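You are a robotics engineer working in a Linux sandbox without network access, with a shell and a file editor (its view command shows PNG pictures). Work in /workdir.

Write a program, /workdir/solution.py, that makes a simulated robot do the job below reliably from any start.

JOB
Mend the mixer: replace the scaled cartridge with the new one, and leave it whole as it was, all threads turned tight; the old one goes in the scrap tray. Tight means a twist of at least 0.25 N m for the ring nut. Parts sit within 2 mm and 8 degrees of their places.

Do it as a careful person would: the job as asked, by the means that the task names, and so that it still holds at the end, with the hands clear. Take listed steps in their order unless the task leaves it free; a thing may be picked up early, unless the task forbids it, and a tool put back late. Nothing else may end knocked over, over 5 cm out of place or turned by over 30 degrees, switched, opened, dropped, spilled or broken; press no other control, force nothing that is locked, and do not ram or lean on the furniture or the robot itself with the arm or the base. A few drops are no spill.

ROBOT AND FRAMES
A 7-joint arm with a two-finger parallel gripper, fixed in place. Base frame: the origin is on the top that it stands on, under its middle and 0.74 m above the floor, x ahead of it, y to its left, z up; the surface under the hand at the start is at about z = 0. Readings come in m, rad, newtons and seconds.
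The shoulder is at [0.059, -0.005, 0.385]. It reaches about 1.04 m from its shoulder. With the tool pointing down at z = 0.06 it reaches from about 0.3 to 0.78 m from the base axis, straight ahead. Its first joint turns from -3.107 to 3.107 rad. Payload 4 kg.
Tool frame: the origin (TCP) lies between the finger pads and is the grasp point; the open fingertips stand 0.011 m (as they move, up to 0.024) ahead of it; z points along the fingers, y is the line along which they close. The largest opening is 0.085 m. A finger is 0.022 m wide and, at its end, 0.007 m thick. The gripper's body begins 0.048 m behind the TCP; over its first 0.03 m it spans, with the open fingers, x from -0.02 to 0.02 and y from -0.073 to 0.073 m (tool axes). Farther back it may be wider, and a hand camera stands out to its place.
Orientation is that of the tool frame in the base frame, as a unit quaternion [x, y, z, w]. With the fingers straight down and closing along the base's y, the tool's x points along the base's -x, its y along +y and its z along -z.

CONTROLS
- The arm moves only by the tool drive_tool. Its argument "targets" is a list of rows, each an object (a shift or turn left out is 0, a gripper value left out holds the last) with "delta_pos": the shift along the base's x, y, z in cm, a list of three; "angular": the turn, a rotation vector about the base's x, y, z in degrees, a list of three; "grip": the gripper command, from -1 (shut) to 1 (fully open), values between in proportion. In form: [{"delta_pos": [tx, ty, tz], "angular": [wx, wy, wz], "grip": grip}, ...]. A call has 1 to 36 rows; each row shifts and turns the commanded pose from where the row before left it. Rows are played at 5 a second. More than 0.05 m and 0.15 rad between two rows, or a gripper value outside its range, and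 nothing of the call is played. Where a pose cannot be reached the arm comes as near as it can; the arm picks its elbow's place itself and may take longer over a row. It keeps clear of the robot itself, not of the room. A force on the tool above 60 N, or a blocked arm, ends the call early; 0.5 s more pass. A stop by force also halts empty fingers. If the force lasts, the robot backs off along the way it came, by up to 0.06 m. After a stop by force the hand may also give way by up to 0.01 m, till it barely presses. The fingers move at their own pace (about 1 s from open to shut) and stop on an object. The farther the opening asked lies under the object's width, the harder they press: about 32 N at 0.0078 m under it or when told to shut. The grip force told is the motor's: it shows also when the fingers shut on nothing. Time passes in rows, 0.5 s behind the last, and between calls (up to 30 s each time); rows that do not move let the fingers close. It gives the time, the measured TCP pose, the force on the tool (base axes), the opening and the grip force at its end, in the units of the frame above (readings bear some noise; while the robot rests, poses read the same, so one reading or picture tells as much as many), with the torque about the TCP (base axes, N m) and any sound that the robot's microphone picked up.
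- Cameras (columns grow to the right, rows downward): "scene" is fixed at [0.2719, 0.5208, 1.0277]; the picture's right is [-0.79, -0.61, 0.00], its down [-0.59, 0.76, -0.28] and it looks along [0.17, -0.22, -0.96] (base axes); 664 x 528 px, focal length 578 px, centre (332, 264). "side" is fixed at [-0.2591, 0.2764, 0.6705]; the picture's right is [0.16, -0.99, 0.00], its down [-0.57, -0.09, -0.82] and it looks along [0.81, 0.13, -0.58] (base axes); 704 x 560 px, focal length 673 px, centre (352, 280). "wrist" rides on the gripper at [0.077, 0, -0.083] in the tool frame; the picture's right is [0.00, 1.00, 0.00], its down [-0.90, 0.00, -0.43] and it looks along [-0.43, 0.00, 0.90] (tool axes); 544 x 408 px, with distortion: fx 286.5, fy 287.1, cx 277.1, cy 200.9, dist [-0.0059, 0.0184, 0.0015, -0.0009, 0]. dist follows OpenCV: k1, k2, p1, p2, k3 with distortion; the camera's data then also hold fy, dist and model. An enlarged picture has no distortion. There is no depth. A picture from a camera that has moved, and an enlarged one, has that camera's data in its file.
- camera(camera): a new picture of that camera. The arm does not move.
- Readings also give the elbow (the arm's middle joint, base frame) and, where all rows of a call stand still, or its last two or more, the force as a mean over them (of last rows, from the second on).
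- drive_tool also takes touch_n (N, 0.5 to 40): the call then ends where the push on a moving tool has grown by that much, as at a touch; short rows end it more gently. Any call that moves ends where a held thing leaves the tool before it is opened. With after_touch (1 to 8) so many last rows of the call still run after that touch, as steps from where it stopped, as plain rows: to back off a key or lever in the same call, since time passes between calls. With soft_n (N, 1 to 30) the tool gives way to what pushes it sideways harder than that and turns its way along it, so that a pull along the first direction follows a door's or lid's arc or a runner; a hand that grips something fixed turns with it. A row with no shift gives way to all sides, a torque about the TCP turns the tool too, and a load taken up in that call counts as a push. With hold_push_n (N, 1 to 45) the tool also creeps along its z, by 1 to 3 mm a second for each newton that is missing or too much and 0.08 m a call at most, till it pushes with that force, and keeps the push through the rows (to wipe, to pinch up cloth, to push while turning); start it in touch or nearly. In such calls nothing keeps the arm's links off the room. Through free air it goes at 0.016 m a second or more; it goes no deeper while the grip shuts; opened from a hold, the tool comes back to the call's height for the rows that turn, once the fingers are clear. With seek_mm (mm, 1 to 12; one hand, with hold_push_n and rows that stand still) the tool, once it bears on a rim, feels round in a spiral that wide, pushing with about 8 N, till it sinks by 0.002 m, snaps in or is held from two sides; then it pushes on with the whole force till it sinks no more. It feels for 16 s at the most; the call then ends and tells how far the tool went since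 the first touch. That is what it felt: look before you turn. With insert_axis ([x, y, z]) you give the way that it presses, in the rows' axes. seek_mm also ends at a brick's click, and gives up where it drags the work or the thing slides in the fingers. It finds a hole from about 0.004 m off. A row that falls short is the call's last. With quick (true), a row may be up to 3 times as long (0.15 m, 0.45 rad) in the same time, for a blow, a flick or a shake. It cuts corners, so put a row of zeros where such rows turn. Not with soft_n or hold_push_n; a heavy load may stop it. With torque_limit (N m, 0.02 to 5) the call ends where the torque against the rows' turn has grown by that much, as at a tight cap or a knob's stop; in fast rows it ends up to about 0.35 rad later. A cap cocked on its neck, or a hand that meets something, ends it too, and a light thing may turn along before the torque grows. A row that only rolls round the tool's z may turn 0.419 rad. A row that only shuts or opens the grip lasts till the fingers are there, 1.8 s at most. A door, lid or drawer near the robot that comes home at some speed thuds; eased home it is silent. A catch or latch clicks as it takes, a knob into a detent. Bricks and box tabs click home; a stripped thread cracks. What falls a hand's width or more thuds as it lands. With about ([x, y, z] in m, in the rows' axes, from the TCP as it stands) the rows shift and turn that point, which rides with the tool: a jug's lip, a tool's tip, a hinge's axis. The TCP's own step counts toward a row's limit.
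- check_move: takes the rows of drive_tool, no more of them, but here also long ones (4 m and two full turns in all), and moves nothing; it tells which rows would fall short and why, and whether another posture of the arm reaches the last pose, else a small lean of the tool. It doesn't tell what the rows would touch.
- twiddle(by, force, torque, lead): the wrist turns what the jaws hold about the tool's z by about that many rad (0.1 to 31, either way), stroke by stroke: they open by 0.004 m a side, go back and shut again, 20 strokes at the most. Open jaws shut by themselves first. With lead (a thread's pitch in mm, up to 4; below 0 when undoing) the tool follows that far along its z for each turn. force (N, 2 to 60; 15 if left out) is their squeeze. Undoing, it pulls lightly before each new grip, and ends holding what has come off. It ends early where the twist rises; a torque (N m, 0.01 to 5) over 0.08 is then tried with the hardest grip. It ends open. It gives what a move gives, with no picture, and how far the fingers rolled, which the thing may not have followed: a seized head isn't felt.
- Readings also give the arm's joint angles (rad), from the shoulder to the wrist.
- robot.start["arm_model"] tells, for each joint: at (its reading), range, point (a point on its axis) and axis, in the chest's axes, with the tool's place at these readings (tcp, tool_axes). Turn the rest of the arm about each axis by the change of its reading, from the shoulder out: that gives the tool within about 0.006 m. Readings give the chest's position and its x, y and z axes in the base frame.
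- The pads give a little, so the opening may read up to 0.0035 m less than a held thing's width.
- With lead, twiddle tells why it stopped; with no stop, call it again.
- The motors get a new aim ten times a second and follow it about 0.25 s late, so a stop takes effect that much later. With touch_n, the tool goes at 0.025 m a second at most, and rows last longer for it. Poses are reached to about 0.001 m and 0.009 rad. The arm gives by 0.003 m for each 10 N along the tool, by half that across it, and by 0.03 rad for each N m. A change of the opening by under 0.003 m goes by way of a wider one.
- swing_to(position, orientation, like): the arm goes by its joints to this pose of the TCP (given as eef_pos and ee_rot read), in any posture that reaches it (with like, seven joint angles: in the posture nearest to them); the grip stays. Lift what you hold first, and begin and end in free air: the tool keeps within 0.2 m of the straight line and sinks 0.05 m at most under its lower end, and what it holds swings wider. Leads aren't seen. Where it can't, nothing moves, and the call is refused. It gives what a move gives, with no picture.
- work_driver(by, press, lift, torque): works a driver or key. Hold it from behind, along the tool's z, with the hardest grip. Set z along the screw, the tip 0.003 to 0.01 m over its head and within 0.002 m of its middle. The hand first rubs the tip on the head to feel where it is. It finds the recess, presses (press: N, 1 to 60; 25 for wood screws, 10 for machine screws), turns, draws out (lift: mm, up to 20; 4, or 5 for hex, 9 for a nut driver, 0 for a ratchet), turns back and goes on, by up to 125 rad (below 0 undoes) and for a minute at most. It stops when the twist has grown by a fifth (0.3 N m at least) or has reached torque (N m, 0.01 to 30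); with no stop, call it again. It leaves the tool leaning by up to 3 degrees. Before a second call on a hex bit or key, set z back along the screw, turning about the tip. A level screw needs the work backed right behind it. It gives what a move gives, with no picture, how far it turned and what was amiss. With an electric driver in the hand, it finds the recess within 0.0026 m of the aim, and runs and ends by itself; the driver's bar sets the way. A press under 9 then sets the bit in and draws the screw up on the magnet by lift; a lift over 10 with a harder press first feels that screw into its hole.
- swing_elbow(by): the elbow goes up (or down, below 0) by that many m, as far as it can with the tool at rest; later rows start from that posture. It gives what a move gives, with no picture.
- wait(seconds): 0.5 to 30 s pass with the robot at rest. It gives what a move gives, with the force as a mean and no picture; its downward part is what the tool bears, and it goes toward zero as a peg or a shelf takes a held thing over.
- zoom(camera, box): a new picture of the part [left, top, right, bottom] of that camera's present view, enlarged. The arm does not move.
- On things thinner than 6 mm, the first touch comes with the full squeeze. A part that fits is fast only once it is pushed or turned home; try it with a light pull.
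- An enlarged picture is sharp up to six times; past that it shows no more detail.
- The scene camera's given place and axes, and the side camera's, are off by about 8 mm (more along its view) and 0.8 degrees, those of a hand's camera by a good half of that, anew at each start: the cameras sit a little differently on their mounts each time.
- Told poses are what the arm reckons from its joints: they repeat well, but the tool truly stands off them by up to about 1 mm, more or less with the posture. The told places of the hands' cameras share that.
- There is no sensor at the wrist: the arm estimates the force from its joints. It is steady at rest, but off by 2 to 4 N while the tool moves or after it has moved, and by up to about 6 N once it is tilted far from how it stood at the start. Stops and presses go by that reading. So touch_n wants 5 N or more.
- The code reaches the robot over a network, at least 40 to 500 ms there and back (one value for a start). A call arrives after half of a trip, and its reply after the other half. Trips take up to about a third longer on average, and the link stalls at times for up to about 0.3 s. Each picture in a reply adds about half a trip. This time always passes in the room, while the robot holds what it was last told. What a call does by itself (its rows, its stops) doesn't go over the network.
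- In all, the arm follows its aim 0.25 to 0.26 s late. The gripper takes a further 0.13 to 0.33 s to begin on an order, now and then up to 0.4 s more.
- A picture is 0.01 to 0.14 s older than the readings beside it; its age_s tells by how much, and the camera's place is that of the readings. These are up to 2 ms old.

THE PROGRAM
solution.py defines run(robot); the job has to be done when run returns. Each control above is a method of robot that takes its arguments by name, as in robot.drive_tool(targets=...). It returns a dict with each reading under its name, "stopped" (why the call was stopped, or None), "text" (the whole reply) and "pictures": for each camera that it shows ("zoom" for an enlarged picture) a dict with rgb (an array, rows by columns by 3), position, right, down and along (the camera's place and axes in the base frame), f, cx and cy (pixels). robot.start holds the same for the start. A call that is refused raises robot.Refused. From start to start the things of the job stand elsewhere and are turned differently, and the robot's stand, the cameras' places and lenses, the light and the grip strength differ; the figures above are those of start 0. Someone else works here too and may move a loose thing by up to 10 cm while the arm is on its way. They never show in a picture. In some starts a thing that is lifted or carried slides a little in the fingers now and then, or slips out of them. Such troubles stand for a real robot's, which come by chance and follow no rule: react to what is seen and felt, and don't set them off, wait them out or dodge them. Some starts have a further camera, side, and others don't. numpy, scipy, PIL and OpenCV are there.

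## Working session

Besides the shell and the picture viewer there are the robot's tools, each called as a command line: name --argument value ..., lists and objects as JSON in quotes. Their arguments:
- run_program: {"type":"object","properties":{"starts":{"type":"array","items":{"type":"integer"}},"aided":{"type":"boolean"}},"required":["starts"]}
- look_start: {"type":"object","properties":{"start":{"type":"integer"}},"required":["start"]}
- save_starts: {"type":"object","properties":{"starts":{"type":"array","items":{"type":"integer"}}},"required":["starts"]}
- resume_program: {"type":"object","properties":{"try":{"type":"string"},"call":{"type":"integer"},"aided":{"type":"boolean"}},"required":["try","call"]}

Start 0 reads:
t: 0.0
eef_pos: [0.524, 0.1324, 0.4021]
ee_rot: [0.0, 1.0, 0.0, 0.0]
contact_force: [0.0, 0.0, 0.0]
ft_torque: [0.0, 0.0, 0.0]
gripper_width: 0.0851
finger_force: 0.0
joint angles: [-0.147, 0.518, -0.719, 1.311, 0.335, 1.433, 2.588]
elbow: [0.2621, -0.0368, 0.7521]
chest position: [-0.0, 0.0001, 0.3848]
chest axes: [[1.0, -0.0002, 0.0], [0.0002, 1.0, 0.0], [0.0, 0.0, 1.0]]
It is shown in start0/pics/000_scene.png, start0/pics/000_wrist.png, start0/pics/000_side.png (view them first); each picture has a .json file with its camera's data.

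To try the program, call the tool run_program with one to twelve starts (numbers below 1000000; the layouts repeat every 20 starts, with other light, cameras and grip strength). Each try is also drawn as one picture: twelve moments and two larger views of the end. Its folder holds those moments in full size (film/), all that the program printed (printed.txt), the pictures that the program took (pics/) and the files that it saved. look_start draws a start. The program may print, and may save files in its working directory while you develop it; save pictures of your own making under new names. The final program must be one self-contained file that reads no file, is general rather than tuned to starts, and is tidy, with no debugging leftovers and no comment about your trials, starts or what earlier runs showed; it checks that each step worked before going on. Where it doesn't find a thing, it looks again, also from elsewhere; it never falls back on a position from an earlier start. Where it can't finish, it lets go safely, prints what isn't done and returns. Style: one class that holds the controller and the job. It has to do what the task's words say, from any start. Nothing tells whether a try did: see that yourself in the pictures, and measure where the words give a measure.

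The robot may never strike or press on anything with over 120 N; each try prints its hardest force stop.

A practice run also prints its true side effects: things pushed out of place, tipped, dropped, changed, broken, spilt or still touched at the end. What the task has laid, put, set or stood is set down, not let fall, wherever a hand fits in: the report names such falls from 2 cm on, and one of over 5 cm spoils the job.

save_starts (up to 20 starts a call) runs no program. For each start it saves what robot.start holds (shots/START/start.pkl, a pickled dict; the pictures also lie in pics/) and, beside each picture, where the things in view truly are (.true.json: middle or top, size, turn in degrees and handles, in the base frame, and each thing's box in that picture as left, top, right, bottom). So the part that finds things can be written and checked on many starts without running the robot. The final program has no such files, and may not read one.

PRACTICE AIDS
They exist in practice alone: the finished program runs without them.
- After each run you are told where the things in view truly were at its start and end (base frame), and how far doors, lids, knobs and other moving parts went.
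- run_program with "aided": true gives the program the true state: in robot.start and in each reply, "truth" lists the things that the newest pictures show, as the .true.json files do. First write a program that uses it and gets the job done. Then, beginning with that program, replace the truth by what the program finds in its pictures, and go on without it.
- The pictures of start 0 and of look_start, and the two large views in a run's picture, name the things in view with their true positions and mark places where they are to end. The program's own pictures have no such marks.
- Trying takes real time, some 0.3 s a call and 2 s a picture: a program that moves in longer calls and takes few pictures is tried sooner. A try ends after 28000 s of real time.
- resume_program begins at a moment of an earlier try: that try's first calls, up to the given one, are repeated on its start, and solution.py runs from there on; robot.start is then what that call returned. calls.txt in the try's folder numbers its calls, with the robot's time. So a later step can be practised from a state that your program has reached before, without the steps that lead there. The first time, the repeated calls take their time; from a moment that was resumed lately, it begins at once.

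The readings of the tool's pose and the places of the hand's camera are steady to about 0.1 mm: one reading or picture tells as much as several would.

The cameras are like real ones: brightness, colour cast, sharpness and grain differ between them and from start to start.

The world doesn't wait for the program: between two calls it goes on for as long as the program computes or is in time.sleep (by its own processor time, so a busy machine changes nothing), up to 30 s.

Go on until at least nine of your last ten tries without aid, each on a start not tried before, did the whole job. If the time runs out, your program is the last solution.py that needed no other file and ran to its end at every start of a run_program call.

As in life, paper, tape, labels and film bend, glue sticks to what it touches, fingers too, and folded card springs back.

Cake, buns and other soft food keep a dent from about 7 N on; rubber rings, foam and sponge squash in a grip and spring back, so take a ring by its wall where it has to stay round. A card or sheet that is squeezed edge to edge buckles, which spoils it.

```bash
cd /workdir; ls -laR . | head -50; for f in start0/pics/*.json; do echo $f; cat $f; echo; done; nproc; free -g; python3 -c "import cv2, numpy, scipy; print(cv2.__version__, numpy.__version__, scipy.__version__)"
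```

```text
.:
total 16
drwxr-xr-x  4 agent agent 4096 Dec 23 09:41 .
drwxr-xr-x 22 root  root  4096 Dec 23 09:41 ..
drwxr-xr-x  2 agent agent 4096 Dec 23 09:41 pics
drwxr-xr-x  3 agent agent 4096 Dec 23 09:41 start0

./pics:
total 8
drwxr-xr-x 2 agent agent 4096 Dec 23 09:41 .
drwxr-xr-x 4 agent agent 4096 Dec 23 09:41 ..

./start0:
total 12
drwxr-xr-x 3 agent agent 4096 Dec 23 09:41 .
drwxr-xr-x 4 agent agent 4096 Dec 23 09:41 ..
drwxr-xr-x 2 agent agent 4096 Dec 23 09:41 pics

./start0/pics:
total 1160
drwxr-xr-x 2 agent agent   4096 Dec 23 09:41 .
drwxr-xr-x 3 agent agent   4096 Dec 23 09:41 ..
-rw-r--r-- 1 agent agent    199 Jan  1  1970 000_scene.json
-rw-r--r-- 1 agent agent 375162 Jan  1  1970 000_scene.png
-rw-r--r-- 1 agent agent    197 Jan  1  1970 000_side.json
-rw-r--r-- 1 agent agent 514771 Jan  1  1970 000_side.png
-rw-r--r-- 1 agent agent    271 Jan  1  1970 000_wrist.json
-rw-r--r-- 1 agent agent 271797 Jan  1  1970 000_wrist.png
start0/pics/000_scene.json
{"position": [0.2719, 0.5208, 1.0277], "right": [-0.7895, -0.6138, 0.0], "down": [-0.5891, 0.7578, -0.2806], "along": [0.1722, -0.2215, -0.9598], "f": 578.5, "cx": 332.0, "cy": 264.0, "age_s": 0.069}
start0/pics/000_side.json
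{"position": [-0.2591, 0.2764, 0.6705], "right": [0.1594, -0.9872, 0.0], "down": [-0.5713, -0.0922, -0.8155], "along": [0.8051, 0.13, -0.5787], "f": 673.4, "cx": 352.0, "cy": 280.0, "age_s": 0.045}
start0/pics/000_wrist.json
{"position": [0.447, 0.1326, 0.4846], "right": [0.0019, 1.0, 0.0012], "down": [0.903, -0.0022, 0.4297], "along": [0.4297, 0.0003, -0.903], "f": 286.5, "cx": 277.1, "cy": 200.9, "fy": 287.1, "dist": [-0.0059, 0.0184, 0.0015, -0.0009, 0], "model": "radial", "age_s": 0.036}
2
               total        used        free      shared  buff/cache   available
Mem:               3           0           3           0           0           3
Swap:              0           0           0
4.12.0 2.3.5 1.16.1
```

View /workdir/start0/pics/000_scene.png

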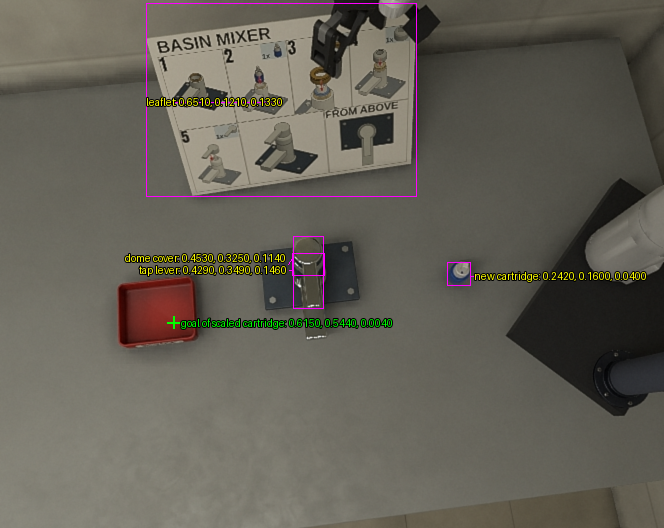

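View /workdir/start0/pics/000_wrist.png

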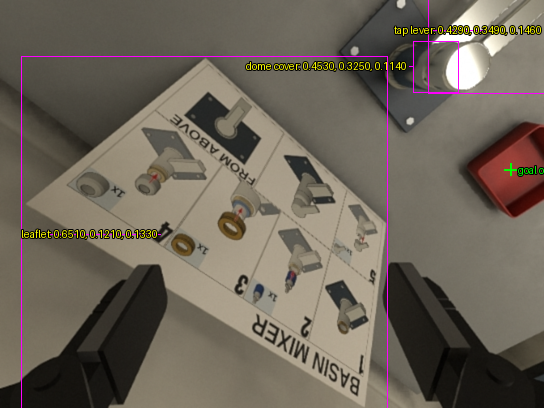

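View /workdir/start0/pics/000_side.png

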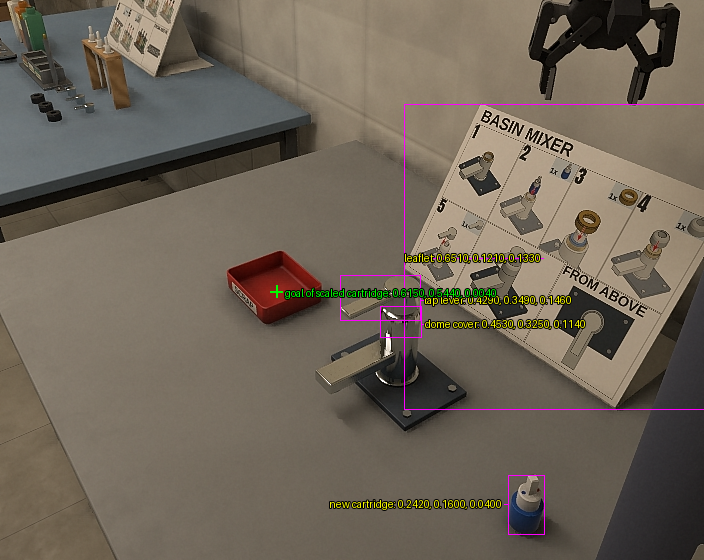

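save_starts --starts '[0,1,2,3,4,5,6,7,8,9,10,11,12,13,14,15,16,17,18,19]'

```text
shots/0: start.pkl, pics/000_scene.true.json, pics/000_wrist.true.json, pics/000_side.true.json
shots/1: start.pkl, pics/000_scene.true.json, pics/000_wrist.true.json, pics/000_side.true.json
shots/2: start.pkl, pics/000_scene.true.json, pics/000_wrist.true.json, pics/000_side.true.json
shots/3: start.pkl, pics/000_scene.true.json, pics/000_wrist.true.json, pics/000_side.true.json
shots/4: start.pkl, pics/000_scene.true.json, pics/000_wrist.true.json, pics/000_side.true.json
shots/5: start.pkl, pics/000_scene.true.json, pics/000_wrist.true.json, pics/000_side.true.json
shots/6: start.pkl, pics/000_scene.true.json, pics/000_wrist.true.json, pics/000_side.true.json
shots/7: start.pkl, pics/000_scene.true.json, pics/000_wrist.true.json, pics/000_side.true.json
shots/8: start.pkl, pics/000_scene.true.json, pics/000_wrist.true.json, pics/000_side.true.json
shots/9: start.pkl, pics/000_scene.true.json, pics/000_wrist.true.json, pics/000_side.true.json
shots/10: start.pkl, pics/000_scene.true.json, pics/000_wrist.true.json, pics/000_side.true.json
shots/11: start.pkl, pics/000_scene.true.json, pics/000_wrist.true.json, pics/000_side.true.json
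shots/12: start.pkl, pics/000_scene.true.json, pics/000_wrist.true.json, pics/000_side.true.json
shots/13: start.pkl, pics/000_scene.true.json, pics/000_wrist.true.json, pics/000_side.true.json
shots/14: start.pkl, pics/000_scene.true.json, pics/000_wrist.true.json, pics/000_side.true.json
shots/15: start.pkl, pics/000_scene.true.json, pics/000_wrist.true.json, pics/000_side.true.json
shots/16: start.pkl, pics/000_scene.true.json, pics/000_wrist.true.json, pics/000_side.true.json
shots/17: start.pkl, pics/000_scene.true.json, pics/000_wrist.true.json, pics/000_side.true.json
shots/18: start.pkl, pics/000_scene.true.json, pics/000_wrist.true.json, pics/000_side.true.json
shots/19: start.pkl, pics/000_scene.true.json, pics/000_wrist.true.json, pics/000_side.true.json
```

```bash
cd /workdir; ls shots/0 shots/0/pics; cat shots/0/pics/*.true.json; python3 -c "
import pickle
d=pickle.load(open('shots/0/start.pkl','rb'))
for k,v in d.items():
    if k=='pictures':
        for c,p in v.items():
            print(c,{a:(b.shape if a=='rgb' else b) for a,b in p.items()})
    else: print(k,v)
"
```

```text
shots/0:
pics
start.pkl

shots/0/pics:
000_scene.json
000_scene.png
000_scene.true.json
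000_side.json
000_side.png
000_side.true.json
000_wrist.json
000_wrist.png
000_wrist.true.json
{"time_s": 0.0, "things": [{"name": "new cartridge", "centre": [0.242, 0.16, 0.04], "size": [0.035, 0.035, 0.079], "yaw": 112.0, "tilt": 0, "foot_top_z": [0.0, 0.079], "box": [447, 262, 470, 285]}, {"name": "tap lever", "centre": [0.429, 0.349, 0.146], "size": [0.047, 0.113, 0.031], "yaw": -135.0, "tilt": 1, "foot_top_z": [0.13, 0.162], "box": [293, 236, 323, 308]}, {"name": "dome cover", "centre": [0.453, 0.325, 0.114], "size": [0.052, 0.052, 0.032], "yaw": -135.0, "tilt": 0, "foot_top_z": [0.098, 0.13], "box": [292, 253, 324, 275]}, {"name": "mixer scrap", "top": [0.615, 0.544, 0.004], "size": [0.124, 0.104], "yaw": -135.0}, {"name": "leaflet", "centre": [0.651, 0.121, 0.133], "size": [0.42, 0.193, 0.265], "yaw": -132.0, "tilt": 0, "foot_top_z": [0.0, 0.265], "box": [146, 3, 416, 196]}]}{"time_s": 0.0, "things": [{"name": "new cartridge", "centre": [0.242, 0.16, 0.04], "size": [0.035, 0.035, 0.079], "yaw": 112.0, "tilt": 0, "foot_top_z": [0.0, 0.079], "box": [508, 475, 544, 534]}, {"name": "tap lever", "centre": [0.429, 0.349, 0.146], "size": [0.047, 0.113, 0.031], "yaw": -135.0, "tilt": 1, "foot_top_z": [0.13, 0.162], "box": [340, 275, 420, 320]}, {"name": "dome cover", "centre": [0.453, 0.325, 0.114], "size": [0.052, 0.052, 0.032], "yaw": -135.0, "tilt": 0, "foot_top_z": [0.098, 0.13], "box": [380, 306, 421, 337]}, {"name": "mixer scrap", "top": [0.615, 0.544, 0.004], "size": [0.124, 0.104], "yaw": -135.0}, {"name": "leaflet", "centre": [0.651, 0.121, 0.133], "size": [0.42, 0.193, 0.265], "yaw": -132.0, "tilt": 0, "foot_top_z": [0.0, 0.265], "box": [404, 104, 704, 409]}]}{"time_s": 0.0, "things": [{"name": "new cartridge", "centre": [0.242, 0.16, 0.04], "size": [0.035, 0.035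, 0.079], "yaw": 112.0, "tilt": 0, "foot_top_z": [0.0, 0.079]}, {"name": "tap lever", "centre": [0.429, 0.349, 0.146], "size": [0.047, 0.113, 0.031], "yaw": -135.0, "tilt": 1, "foot_top_z": [0.13, 0.162], "box": [428, -11, 559, 93]}, {"name": "dome cover", "centre": [0.453, 0.325, 0.114], "size": [0.052, 0.052, 0.032], "yaw": -135.0, "tilt": 0, "foot_top_z": [0.098, 0.13], "box": [413, 41, 458, 92]}, {"name": "mixer scrap", "top": [0.615, 0.544, 0.004], "size": [0.124, 0.104], "yaw": -135.0}, {"name": "leaflet", "centre": [0.651, 0.121, 0.133], "size": [0.42, 0.193, 0.265], "yaw": -132.0, "tilt": 0, "foot_top_z": [0.0, 0.265], "box": [21, 56, 387, 412]}]}stopped None
text t: 0.0
eef_pos: [0.524, 0.1324, 0.4021]
ee_rot: [0.0, 1.0, 0.0, 0.0]
contact_force: [0.0, 0.0, 0.0]
ft_torque: [0.0, 0.0, 0.0]
gripper_width: 0.0851
finger_force: 0.0
joint angles: [-0.147, 0.518, -0.719, 1.311, 0.335, 1.433, 2.588]
elbow: [0.2621, -0.0368, 0.7521]
chest position: [-0.0, 0.0001, 0.3848]
chest axes: [[1.0, -0.0002, 0.0], [0.0002, 1.0, 0.0], [0.0, 0.0, 1.0]]
t 0.0
eef_pos [0.524, 0.1324, 0.4021]
ee_rot [0.0, 1.0, 0.0, 0.0]
contact_force [0.0, 0.0, 0.0]
ft_torque [0.0, 0.0, 0.0]
gripper_width 0.0851
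finger_force 0.0
joint angles [-0.147, 0.518, -0.719, 1.311, 0.335, 1.433, 2.588]
elbow [0.2621, -0.0368, 0.7521]
chest position [-0.0, 0.0001, 0.3848]
chest axes [[1.0, -0.0002, 0.0], [0.0002, 1.0, 0.0], [0.0, 0.0, 1.0]]
scene {'position': array([0.2719, 0.5208, 1.0277]), 'right': array([-0.7895, -0.6138,  0.    ]), 'down': array([-0.5891,  0.7578, -0.2806]), 'along': array([ 0.1722, -0.2215, -0.9598]), 'f': 578.5, 'cx': 332.0, 'cy': 264.0, 'age_s': 0.069, 'rgb': (528, 664, 3)}
wrist {'position': array([0.447 , 0.1326, 0.4846]), 'right': array([0.0019, 1.    , 0.0012]), 'down': array([ 0.903 , -0.0022,  0.4297]), 'along': array([ 4.297e-01,  3.000e-04, -9.030e-01]), 'f': 286.5, 'cx': 277.1, 'cy': 200.9, 'fy': 287.1, 'dist': array([-0.0059,  0.0184,  0.0015, -0.0009,  0.    ]), 'model': 'radial', 'age_s': 0.036, 'rgb': (408, 544, 3)}
side {'position': array([-0.2591,  0.2764,  0.6705]), 'right': array([ 0.1594, -0.9872,  0.    ]), 'down': array([-0.5713, -0.0922, -0.8155]), 'along': array([ 0.8051,  0.13  , -0.5787]), 'f': 673.4, 'cx': 352.0, 'cy': 280.0, 'age_s': 0.045, 'rgb': (560, 704, 3)}
arm_model {'at': [-0.14626, 0.51836, -0.71977, 1.31092, 0.33598, 1.43274, 2.58885], 'range': [[-3.05433, 3.05433], [-2.19911, 2.19911], [-3.05433, 3.05433], [0.03491, 2.53073], [-3.05433, 3.05433], [-2.04204, 2.04204], [-3.05433, 3.05433]], 'point': [[0.06, 0.0, -0.1283], [0.0592, -0.0053, 0.0], [0.1614, -0.0268, 0.1828], [0.2616, -0.0367, 0.3676], [0.4345, 0.0769, 0.3412], [0.5237, 0.132, 0.3267], [0.5237, 0.1323, 0.1592]], 'axis': [[0.0, 0.0, 1.0], [0.1458, 0.9893, 0.0], [-0.4901, 0.0722, -0.8687], [-0.4569, 0.8274, 0.3266], [-0.8434, -0.5196, 0.1368], [-0.5246, 0.8514, 0.0], [-0.0007, -0.0004, 1.0]], 'slides': [False, False, False, False, False, False, False], 'tcp': [0.5238, 0.1323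, 0.0172], 'tool_axes': [[-1.0, 0.0006, -0.0007], [0.0006, 1.0, 0.0004], [0.0007, 0.0004, -1.0]]}
```

```bash
cd /workdir; python3 -c "
import pickle,cv2,numpy as np
for cam in ['scene','wrist','side']:
  ims=[]
  for s in range(20):
    d=pickle.load(open(f'shots/{s}/start.pkl','rb'))
    p=d['pictures'].get(cam)
    if p is None: im=np.zeros((320,400,3),np.uint8)
    else:
        im=cv2.resize(p['rgb'][:,:,::-1],(400,320),interpolation=cv2.INTER_AREA)
        if cam=='scene': print(s,p['rgb'].shape,np.round(p['position'],2),np.round(p['along'],2),p['f'],d['eef_pos'],d['ee_rot'], list(d['pictures']))
    cv2.putText(im,str(s),(5,25),0,0.8,(0,255,255),2)
    ims.append(im)
  cv2.imwrite(f'pics/all_{cam}.png',np.vstack([np.hstack(ims[i*5:i*5+5]) for i in range(4)]))
"
```

```text
0 (528, 664, 3) [0.27 0.52 1.03] [ 0.17 -0.22 -0.96] 578.5 [0.524, 0.1324, 0.4021] [0.0, 1.0, 0.0, 0.0] ['scene', 'wrist', 'side']
1 (528, 664, 3) [0.46 0.23 1.03] [ 0.08 -0.24 -0.97] 690.4 [0.3971, 0.2309, 0.4217] [0.0, 1.0, 0.0, 0.0] ['scene', 'wrist', 'side']
2 (528, 664, 3) [ 0.2  -0.77  1.37] [-0.07  0.29 -0.96] 725.3 [0.1778, -0.4079, 0.3478] [0.0, 1.0, 0.0, 0.0] ['scene', 'wrist', 'side']
3 (528, 664, 3) [0.88 0.31 1.31] [-0.23 -0.24 -0.94] 725.3 [0.4854, -0.245, 0.3544] [0.001, 1.0, 0.0, 0.0] ['scene', 'wrist', 'side']
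4 (528, 664, 3) [0.47 0.43 1.41] [ 0.03 -0.27 -0.96] 725.3 [0.4725, 0.2683, 0.3757] [0.0, 1.0, 0.0, 0.0] ['scene', 'wrist', 'side']
5 (528, 664, 3) [ 0.57 -0.24  1.04] [-0.24 -0.14 -0.96] 656.8 [0.1633, -0.43, 0.37] [-0.001, 1.0, 0.0, 0.0] ['scene', 'wrist', 'side']
6 (528, 664, 3) [0.73 0.13 1.01] [-0.16 -0.13 -0.98] 642.1 [0.521, 0.1557, 0.4031] [0.001, 1.0, 0.0, 0.0] ['scene', 'wrist', 'side']
7 (528, 664, 3) [0.69 0.06 1.08] [-0.27 -0.18 -0.95] 575.9 [0.311, -0.3388, 0.4018] [0.0, 1.0, 0.0, 0.0] ['scene', 'wrist', 'side']
8 (528, 664, 3) [0.43 0.29 1.  ] [-0.14  0.23 -0.96] 518.0 [0.0368, 0.4579, 0.4164] [0.0, 1.0, 0.001, 0.0] ['scene', 'wrist', 'side']
9 (528, 664, 3) [0.6  0.1  1.09] [-0.04  0.15 -0.99] 599.5 [0.2736, 0.3697, 0.4393] [0.0, 1.0, 0.001, 0.0] ['scene', 'wrist', 'side']
10 (528, 664, 3) [ 0.71 -0.03  1.07] [-0.2   0.05 -0.98] 664.1 [0.416, 0.1126, 0.3859] [0.0, 1.0, 0.0, 0.0] ['scene', 'wrist', 'side']
11 (528, 664, 3) [0.51 0.29 1.36] [ 0.02 -0.26 -0.97] 725.3 [0.4458, -0.1109, 0.4086] [0.0, 1.0, 0.0, 0.0] ['scene', 'wrist', 'side']
12 (528, 664, 3) [0.54 0.3  1.09] [ 0.02 -0.16 -0.99] 643.2 [0.3774, 0.2624, 0.447] [0.0, 1.0, 0.0, 0.0] ['scene', 'wrist', 'side']
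13 (528, 664, 3) [0.62 0.53 1.31] [-0.04 -0.37 -0.93] 725.3 [0.454, 0.0746, 0.3874] [0.001, 1.0, 0.001, 0.0] ['scene', 'wrist', 'side']
14 (528, 664, 3) [0.42 0.29 1.05] [-0.13  0.16 -0.98] 649.6 [0.0327, 0.375, 0.4453] [-0.001, 1.0, 0.0, 0.0] ['scene', 'wrist', 'side']
15 (528, 664, 3) [0.49 0.34 1.07] [ 0.1  -0.28 -0.96] 579.0 [0.3084, -0.3406, 0.4077] [0.0, 1.0, 0.0, 0.0] ['scene', 'wrist', 'side']
16 (528, 664, 3) [0.49 0.19 1.08] [-0.03 -0.16 -0.99] 550.8 [0.3001, -0.2953, 0.4144] [0.001, 1.0, 0.001, -0.001] ['scene', 'wrist', 'side']
17 (528, 664, 3) [-0.16  0.53  1.  ] [ 0.33  0.08 -0.94] 671.2 [0.2079, 0.4197, 0.3746] [0.0, 1.0, 0.001, -0.001] ['scene', 'wrist', 'side']
18 (528, 664, 3) [ 0.61 -0.14  1.1 ] [-0.1   0.1  -0.99] 682.5 [0.4519, -0.0847, 0.4281] [0.0, 1.0, 0.0, 0.001] ['scene', 'wrist', 'side']
19 (528, 664, 3) [0.57 0.28 1.05] [-0.12 -0.13 -0.98] 539.0 [0.3045, 0.3729, 0.3675] [0.0, 1.0, 0.0, 0.0] ['scene', 'wrist', 'side']
```

View /workdir/pics/all_scene.png

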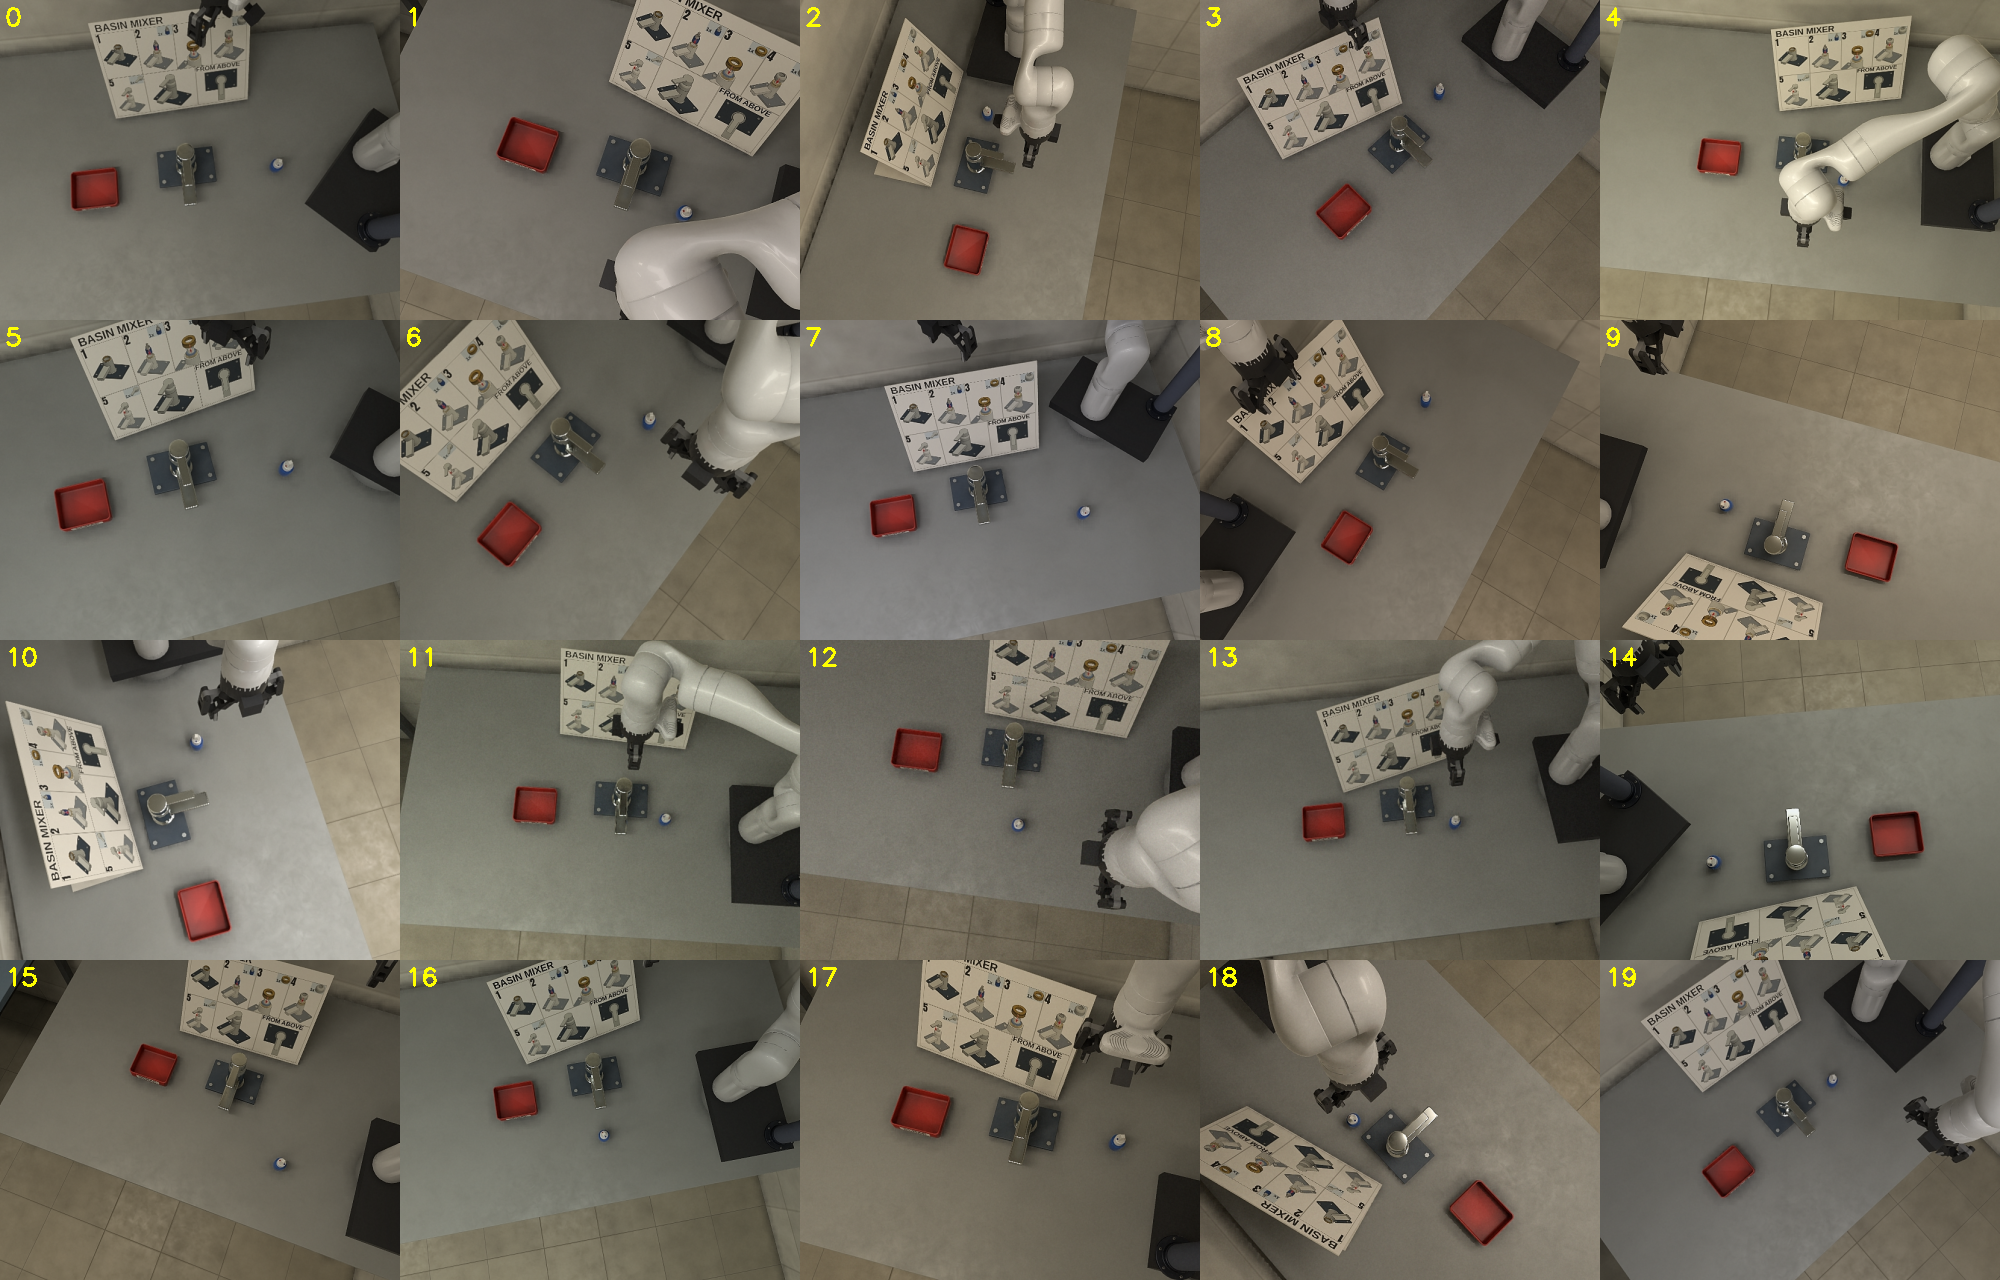

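View /workdir/pics/all_side.png

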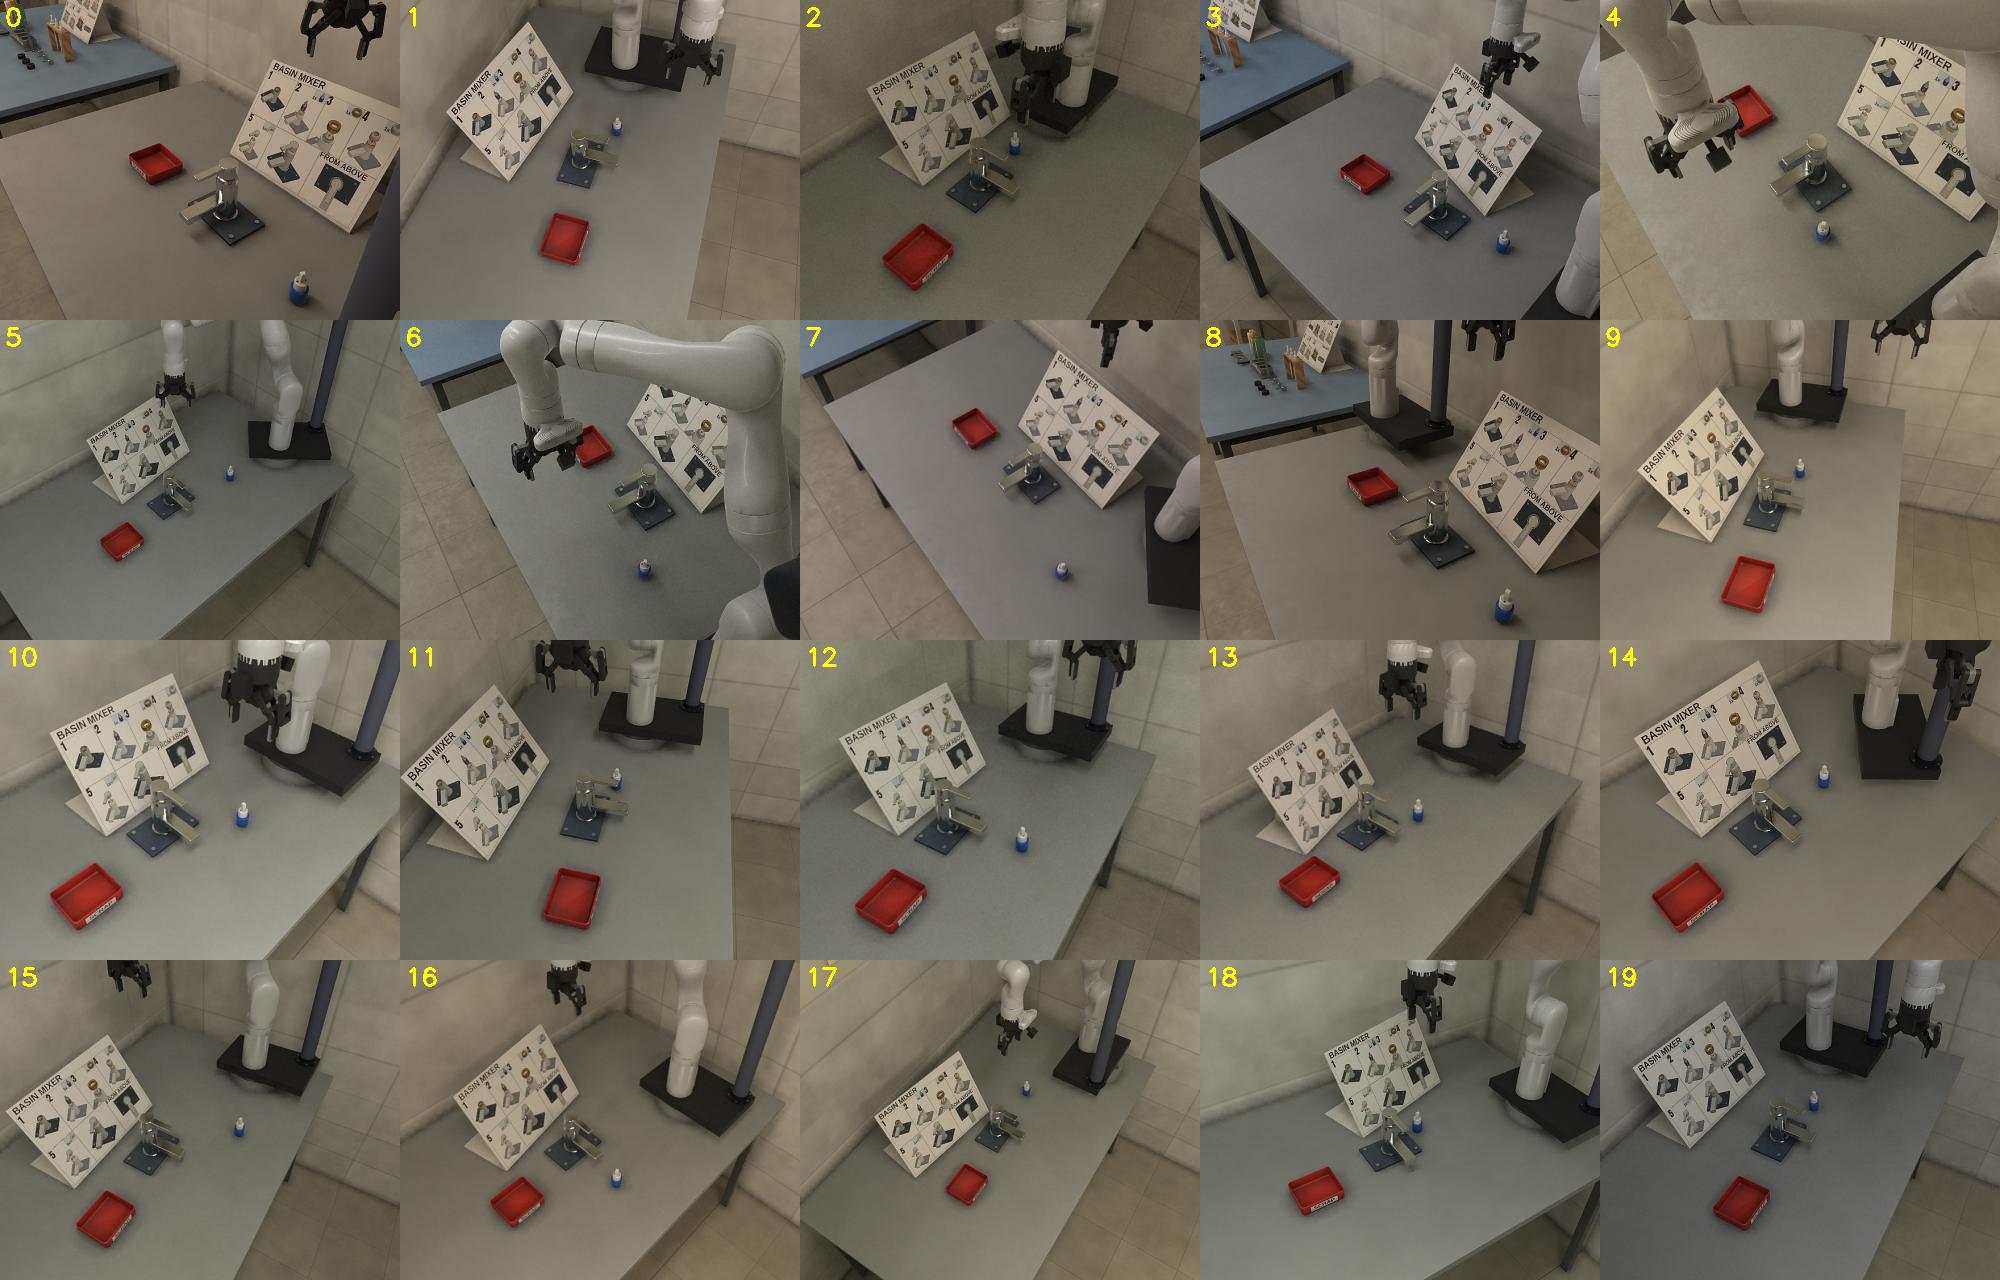

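```bash
cd /workdir; python3 -c "
import json,numpy as np
for s in range(20):
    t=json.load(open(f'shots/{s}/pics/000_scene.true.json'))['things']
    print(s)
    for x in t:
        print('   ',x['name'],x.get('centre',x.get('top')),x['size'],x['yaw'],x.get('foot_top_z',''))
" | awk 'NR<=120'
```

```text
0
    new cartridge [0.242, 0.16, 0.04] [0.035, 0.035, 0.079] 112.0 [0.0, 0.079]
    tap lever [0.429, 0.349, 0.146] [0.047, 0.113, 0.031] -135.0 [0.13, 0.162]
    dome cover [0.453, 0.325, 0.114] [0.052, 0.052, 0.032] -135.0 [0.098, 0.13]
    mixer scrap [0.615, 0.544, 0.004] [0.124, 0.104] -135.0 
    leaflet [0.651, 0.121, 0.133] [0.42, 0.193, 0.265] -132.0 [0.0, 0.265]
1
    new cartridge [0.3, 0.04, 0.04] [0.035, 0.035, 0.079] -171.0 [0.0, 0.079]
    tap lever [0.45, -0.007, 0.146] [0.047, 0.113, 0.031] 180.0 [0.13, 0.162]
    dome cover [0.45, -0.04, 0.114] [0.052, 0.052, 0.032] 180.0 [0.098, 0.13]
    mixer scrap [0.72, 0.0, 0.004] [0.124, 0.104] 180.0 
2
    new cartridge [0.003, -0.229, 0.04] [0.035, 0.035, 0.079] 134.0 [0.0, 0.079]
    tap lever [0.043, -0.4, 0.146] [0.047, 0.113, 0.031] 90.0 [0.13, 0.162]
    dome cover [0.01, -0.4, 0.114] [0.052, 0.052, 0.032] 90.0 [0.098, 0.13]
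    mixer scrap [0.05, -0.67, 0.004] [0.124, 0.104] 90.0 
    scrap tray [0.05, -0.67, 0.018] [0.13, 0.11, 0.035] 90.0 [0.0, 0.035]
3
    new cartridge [0.289, -0.067, 0.04] [0.035, 0.035, 0.079] 90.0 [0.0, 0.079]
    tap lever [0.5, -0.007, 0.146] [0.047, 0.113, 0.031] 180.0 [0.13, 0.162]
    dome cover [0.5, -0.04, 0.114] [0.052, 0.052, 0.032] 180.0 [0.098, 0.13]
    mixer scrap [0.77, 0.0, 0.004] [0.124, 0.104] 180.0 
    leaflet [0.563, -0.287, 0.133] [0.42, 0.193, 0.265] 162.0 [0.0, 0.265]
4
    new cartridge [0.36, 0.09, 0.04] [0.035, 0.035, 0.079] -50.0 [0.0, 0.079]
    tap lever [0.5, 0.043, 0.146] [0.047, 0.113, 0.031] 180.0 [0.13, 0.162]
    dome cover [0.5, 0.01, 0.114] [0.052, 0.052, 0.032] 180.0 [0.098, 0.13]
    mixer scrap [0.77, 0.05, 0.004] [0.124, 0.104] 180.0 
5
    new cartridge [0.187, -0.21, 0.04] [0.035, 0.035, 0.079] 148.0 [0.0, 0.079]
    tap lever [0.349, -0.429, 0.146] [0.047, 0.113, 0.031] 135.0 [0.13, 0.162]
    dome cover [0.325, -0.452, 0.114] [0.052, 0.052, 0.032] 135.0 [0.098, 0.13]
    mixer scrap [0.545, -0.615, 0.004] [0.124, 0.104] 135.0 
    leaflet [0.127, -0.597, 0.133] [0.42, 0.193, 0.265] 142.0 [0.0, 0.265]
6
    new cartridge [0.359, -0.004, 0.04] [0.035, 0.035, 0.079] -134.0 [0.0, 0.079]
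    tap lever [0.55, -0.107, 0.146] [0.047, 0.113, 0.031] 180.0 [0.13, 0.162]
    dome cover [0.55, -0.14, 0.114] [0.052, 0.052, 0.032] 180.0 [0.098, 0.13]
    mixer scrap [0.82, -0.1, 0.004] [0.124, 0.104] 180.0 
7
    new cartridge [0.349, 0.145, 0.04] [0.035, 0.035, 0.079] -157.0 [0.0, 0.079]
    tap lever [0.49, -0.146, 0.146] [0.047, 0.113, 0.031] 135.0 [0.13, 0.162]
    dome cover [0.467, -0.17, 0.114] [0.052, 0.052, 0.032] 135.0 [0.098, 0.13]
    mixer scrap [0.686, -0.332, 0.004] [0.124, 0.104] 135.0 
    leaflet [0.32, -0.301, 0.133] [0.42, 0.193, 0.265] 136.0 [0.0, 0.265]
8
    new cartridge [0.226, 0.805, 0.04] [0.035, 0.035, 0.079] 21.0 [0.0, 0.079]
    tap lever [0.244, 0.55, 0.146] [0.047, 0.113, 0.031] 90.0 [0.13, 0.162]
    dome cover [0.21, 0.55, 0.114] [0.052, 0.052, 0.032] 90.0 [0.098, 0.13]
    mixer scrap [0.25, 0.28, 0.004] [0.124, 0.104] 90.0 
    leaflet [-0.042, 0.566, 0.133] [0.42, 0.193, 0.265] 81.0 [0.0, 0.265]
9
    new cartridge [0.377, 0.124, 0.04] [0.035, 0.035, 0.079] -89.0 [0.0, 0.079]
    tap lever [0.55, 0.093, 0.146] [0.047, 0.113, 0.031] 180.0 [0.13, 0.162]
    dome cover [0.55, 0.06, 0.114] [0.052, 0.052, 0.032] 180.0 [0.098, 0.13]
    mixer scrap [0.82, 0.1, 0.004] [0.124, 0.104] 180.0 
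10
    new cartridge [0.334, 0.049, 0.04] [0.035, 0.035, 0.079] -20.0 [0.0, 0.079]
    tap lever [0.5, -0.057, 0.146] [0.047, 0.113, 0.031] 180.0 [0.13, 0.162]
    dome cover [0.5, -0.09, 0.114] [0.052, 0.052, 0.032] 180.0 [0.098, 0.13]
    mixer scrap [0.77, -0.05, 0.004] [0.124, 0.104] 180.0 
11
    new cartridge [0.311, -0.028, 0.04] [0.035, 0.035, 0.079] -10.0 [0.0, 0.079]
    tap lever [0.45, -0.057, 0.146] [0.047, 0.113, 0.031] 180.0 [0.13, 0.162]
    dome cover [0.45, -0.09, 0.114] [0.052, 0.052, 0.032] 180.0 [0.098, 0.13]
    mixer scrap [0.72, -0.05, 0.004] [0.124, 0.104] 180.0 
    leaflet [0.448, -0.385, 0.133] [0.42, 0.193, 0.265] 176.0 [0.0, 0.265]
12
    new cartridge [0.509, 0.176, 0.04] [0.035, 0.035, 0.079] 54.0 [0.0, 0.079]
    tap lever [0.55, -0.007, 0.146] [0.047, 0.113, 0.031] 180.0 [0.13, 0.162]
    dome cover [0.55, -0.04, 0.114] [0.052, 0.052, 0.032] 180.0 [0.098, 0.13]
    mixer scrap [0.82, 0.0, 0.004] [0.124, 0.104] 180.0 
13
    new cartridge [0.409, 0.101, 0.04] [0.035, 0.035, 0.079] 77.0 [0.0, 0.079]
    tap lever [0.55, 0.043, 0.146] [0.047, 0.113, 0.031] 180.0 [0.13, 0.162]
    dome cover [0.55, 0.01, 0.114] [0.052, 0.052, 0.032] 180.0 [0.098, 0.13]
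    mixer scrap [0.82, 0.05, 0.004] [0.124, 0.104] 180.0 
    leaflet [0.571, -0.193, 0.133] [0.42, 0.193, 0.265] -166.0 [0.0, 0.265]
14
    new cartridge [0.222, 0.178, 0.04] [0.035, 0.035, 0.079] -50.0 [0.0, 0.079]
    tap lever [0.358, 0.349, 0.146] [0.047, 0.113, 0.031] -135.0 [0.13, 0.162]
    dome cover [0.382, 0.325, 0.114] [0.052, 0.052, 0.032] -135.0 [0.098, 0.13]
    mixer scrap [0.545, 0.544, 0.004] [0.124, 0.104] -135.0 
15
    new cartridge [0.335, 0.078, 0.04] [0.035, 0.035, 0.079] 157.0 [0.0, 0.079]
    tap lever [0.55, -0.107, 0.146] [0.047, 0.113, 0.031] 180.0 [0.13, 0.162]
    dome cover [0.55, -0.14, 0.114] [0.052, 0.052, 0.032] 180.0 [0.098, 0.13]
    mixer scrap [0.82, -0.1, 0.004] [0.124, 0.104] 180.0 
    leaflet [0.583, -0.36, 0.133] [0.42, 0.193, 0.265] -179.0 [0.0, 0.265]
16
    new cartridge [0.456, 0.067, 0.04] [0.035, 0.035, 0.079] 115.0 [0.0, 0.079]
    tap lever [0.45, -0.107, 0.146] [0.047, 0.113, 0.031] 180.0 [0.13, 0.162]
    dome cover [0.45, -0.14, 0.114] [0.052, 0.052, 0.032] 180.0 [0.098, 0.13]
    mixer scrap [0.72, -0.1, 0.004] [0.124, 0.104] 180.0 
    leaflet [0.483, -0.36, 0.133] [0.42, 0.193, 0.265] -168.0 [0.0, 0.265]
17
    new cartridge [0.191, 0.313, 0.04] [0.035, 0.035, 0.079] 108.0 [0.0, 0.079]
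    tap lever [0.156, 0.55, 0.146] [0.047, 0.113, 0.031] -90.0 [0.13, 0.162]
    dome cover [0.19, 0.55, 0.114] [0.052, 0.052, 0.032] -90.0 [0.098, 0.13]
    mixer scrap [0.15, 0.82, 0.004] [0.124, 0.104] -90.0 
    leaflet [0.401, 0.675, 0.133] [0.42, 0.193, 0.265] -99.0 [0.0, 0.265]
18
    new cartridge [0.423, -0.13, 0.04] [0.035, 0.035, 0.079] 17.0 [0.0, 0.079]
    tap lever [0.55, -0.057, 0.146] [0.047, 0.113, 0.031] 180.0 [0.13, 0.162]
    dome cover [0.55, -0.09, 0.114] [0.052, 0.052, 0.032] 180.0 [0.098, 0.13]
    mixer scrap [0.82, -0.05, 0.004] [0.124, 0.104] 180.0 
    leaflet [0.424, -0.342, 0.133] [0.42, 0.193, 0.265] -163.0 [0.0, 0.265]
19
    new cartridge [0.279, 0.095, 0.04] [0.035, 0.035, 0.079] 69.0 [0.0, 0.079]
    tap lever [0.45, 0.093, 0.146] [0.047, 0.113, 0.031] 180.0 [0.13, 0.162]
    dome cover [0.45, 0.06, 0.114] [0.052, 0.052, 0.032] 180.0 [0.098, 0.13]
    mixer scrap [0.72, 0.1, 0.004] [0.124, 0.104] 180.0 
```

```bash
cd /workdir; cat > solution.py <<'EOF'
import numpy as np, cv2
def run(robot):
    print(robot.start.get('truth'))
    for cam,box in [('side',[404,100,704,410]),('side',[440,120,620,270]),('side',[530,170,704,320]),('side',[400,200,560,330]),('side',[300,265,480,440]),('side',[480,460,580,550]),('scene',[146,20,420,200]),('scene',[250,230,370,345]),('scene',[420,240,500,305])]:
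        r=robot.zoom(camera=cam,box=box)
        p=r['pictures']['zoom']
        print({k:(v.shape if k=='rgb' else v) for k,v in p.items()}, r.keys())
    print(r['text'])
EOF
```

```text
(no output)
```

run_program --starts '[0]' --aided true

```text
start 0: the program ran to its end; ended at 2 s after 9 calls; force stops 0; side effects: none; picture: runs/002_start0/film.png
truly, at the start (base frame, m): new cartridge middle [0.242, 0.16, 0.04], turned 112.0 degrees; tap lever middle [0.429, 0.349, 0.146], turned -135.0 degrees; dome cover middle [0.453, 0.325, 0.114], turned -135.0 degrees; mixer scrap top [0.615, 0.544, 0.004], turned -135.0 degrees; leaflet middle [0.651, 0.121, 0.133], turned -132.0 degrees
truly, at the end (base frame, m): new cartridge middle [0.242, 0.16, 0.04], turned 112.0 degrees; tap lever middle [0.429, 0.349, 0.146], turned -135.0 degrees; dome cover middle [0.453, 0.325, 0.114], turned -135.0 degrees; mixer scrap top [0.615, 0.544, 0.004], turned -135.0 degrees; leaflet middle [0.651, 0.121, 0.133], turned -132.0 degrees
1594, -0.9872,  0.    ]), 'down': array([-0.5713, -0.0922, -0.8155]), 'along': array([ 0.8051,  0.13  , -0.5787]), 'f': 2514.0, 'cx': -610.1, 'cy': 410.7, 'age_s': 0.06, 'rgb': (560, 704, 3)} dict_keys(['stopped', 'text', '3.73 times; it has an f, cx and cy of its own', 'truth', 'pictures'])
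{'position': array([-0.2591,  0.2764,  0.6705]), 'right': array([ 0.1594, -0.9872,  0.    ]), 'down': array([-0.5713, -0.0922, -0.8155]), 'along': array([ 0.8051,  0.13  , -0.5787]), 'f': 2900.8, 'cx': -199.4, 'cy': 344.6, 'age_s': 0.051, 'rgb': (560, 704, 3)} dict_keys(['stopped', 'text', '4.31 times; it has an f, cx and cy of its own', 'truth', 'pictures'])
{'position': array([-0.2591,  0.2764,  0.6705]), 'right': array([ 0.1594, -0.9872,  0.    ]), 'down': array([-0.5713, -0.0922, -0.8155]), 'along': array([ 0.8051,  0.13  , -0.5787]), 'f': 2154.9, 'cx': 230.4, 'cy': 48.0, 'age_s': 0.042, 'rgb': (560, 704, 3)} dict_keys(['stopped', 'text', '3.20 times; it has an f, cx and cy of its own', 'truth', 'pictures'])
{'position': array([-0.2591,  0.2764,  0.6705]), 'right': array([ 0.1594, -0.9872,  0.    ]), 'down': array([-0.5713, -0.0922, -0.8155]), 'along': array([ 0.8051,  0.13  , -0.5787]), 'f': 4190.0, 'cx': -755.6, 'cy': -1120.0, 'age_s': 0.099, 'rgb': (560, 704, 3)} dict_keys(['stopped', 'text', '6.22 times; it has an f, cx and cy of its own', 'truth', 'pictures'])
{'position': array([0.2719, 0.5208, 1.0277]), 'right': array([-0.7895, -0.6138,  0.    ]), 'down': array([-0.5891,  0.7578, -0.2806]), 'along': array([ 0.1722, -0.2215, -0.9598]), 'f': 1401.8, 'cx': 450.7, 'cy': 637.2, 'age_s': 0.048, 'rgb': (528, 664, 3)} dict_keys(['stopped', 'text', '2.42 times; it has an f, cx and cy of its own', 'truth', 'pictures'])
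{'position': array([0.2719, 0.5208, 1.0277]), 'right': array([-0.7895, -0.6138,  0.    ]), 'down': array([-0.5891,  0.7578, -0.2806]), 'along': array([ 0.1722, -0.2215, -0.9598]), 'f': 2655.9, 'cx': 433.0, 'cy': 156.1, 'age_s': 0.105, 'rgb': (528, 664, 3)} dict_keys(['stopped', 'text', '4.59 times; it has an f, cx and cy of its own', 'truth', 'pictures'])
{'position': array([0.2719, 0.5208, 1.0277]), 'right': array([-0.7895, -0.6138,  0.    ]), 'down': array([-0.5891,  0.7578, -0.2806]), 'along': array([ 0.1722, -0.2215, -0.9598]), 'f': 4698.8, 'cx': -707.8, 'cy': 195.0, 'age_s': 0.096, 'rgb': (528, 664, 3)} dict_keys(['stopped', 'text', '8.12 times; it has an f, cx and cy of its own', 'truth', 'pictures'])
8.12 times; it has an f, cx and cy of its own
```

```bash
cd /workdir; ls runs/002_start0 runs/002_start0/pics; cat runs/002_start0/calls.txt; cat > mont.py <<'EOF'
import sys,cv2,numpy as np
def mont(files,out,cols=3,w=None):
    ims=[cv2.imread(f) for f in files]
    if w: ims=[cv2.resize(i,(w,int(i.shape[0]*w/i.shape[1])),interpolation=cv2.INTER_AREA) for i in ims]
    H=max(i.shape[0] for i in ims); W=max(i.shape[1] for i in ims)
    rows=(len(ims)+cols-1)//cols
    o=np.zeros((rows*H,cols*W,3),np.uint8)
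    for k,(i,f) in enumerate(zip(ims,files)):
        i=i.copy(); cv2.putText(i,f.split('/')[-1][:-4],(3,14),0,0.5,(0,255,255),1)
        o[k//cols*H:k//cols*H+i.shape[0],k%cols*W:k%cols*W+i.shape[1]]=i
    cv2.imwrite(out,o)
if __name__=='__main__':
    mont(sys.argv[4:],sys.argv[1],int(sys.argv[2]),int(sys.argv[3]) or None)
EOF
python3 mont.py pics/m.png 3 0 $(ls runs/002_start0/pics/*zoom*.png)
```

```text
runs/002_start0:
calls.txt
film
film.png
pics
printed.txt
solution.py

runs/002_start0/pics:
000_scene.json
000_scene.png
000_side.json
000_side.png
000_wrist.json
000_wrist.png
001_zoom.json
001_zoom.png
002_zoom.json
002_zoom.png
003_zoom.json
003_zoom.png
004_zoom.json
004_zoom.png
005_zoom.json
005_zoom.png
006_zoom.json
006_zoom.png
007_zoom.json
007_zoom.png
008_zoom.json
008_zoom.png
009_zoom.json
009_zoom.png
1 0.1 s zoom
2 0.3 s zoom
3 0.5 s zoom
4 0.7 s zoom
5 0.9 s zoom
6 1.1 s zoom
7 1.2 s zoom
8 1.4 s zoom
9 1.6 s zoom
```

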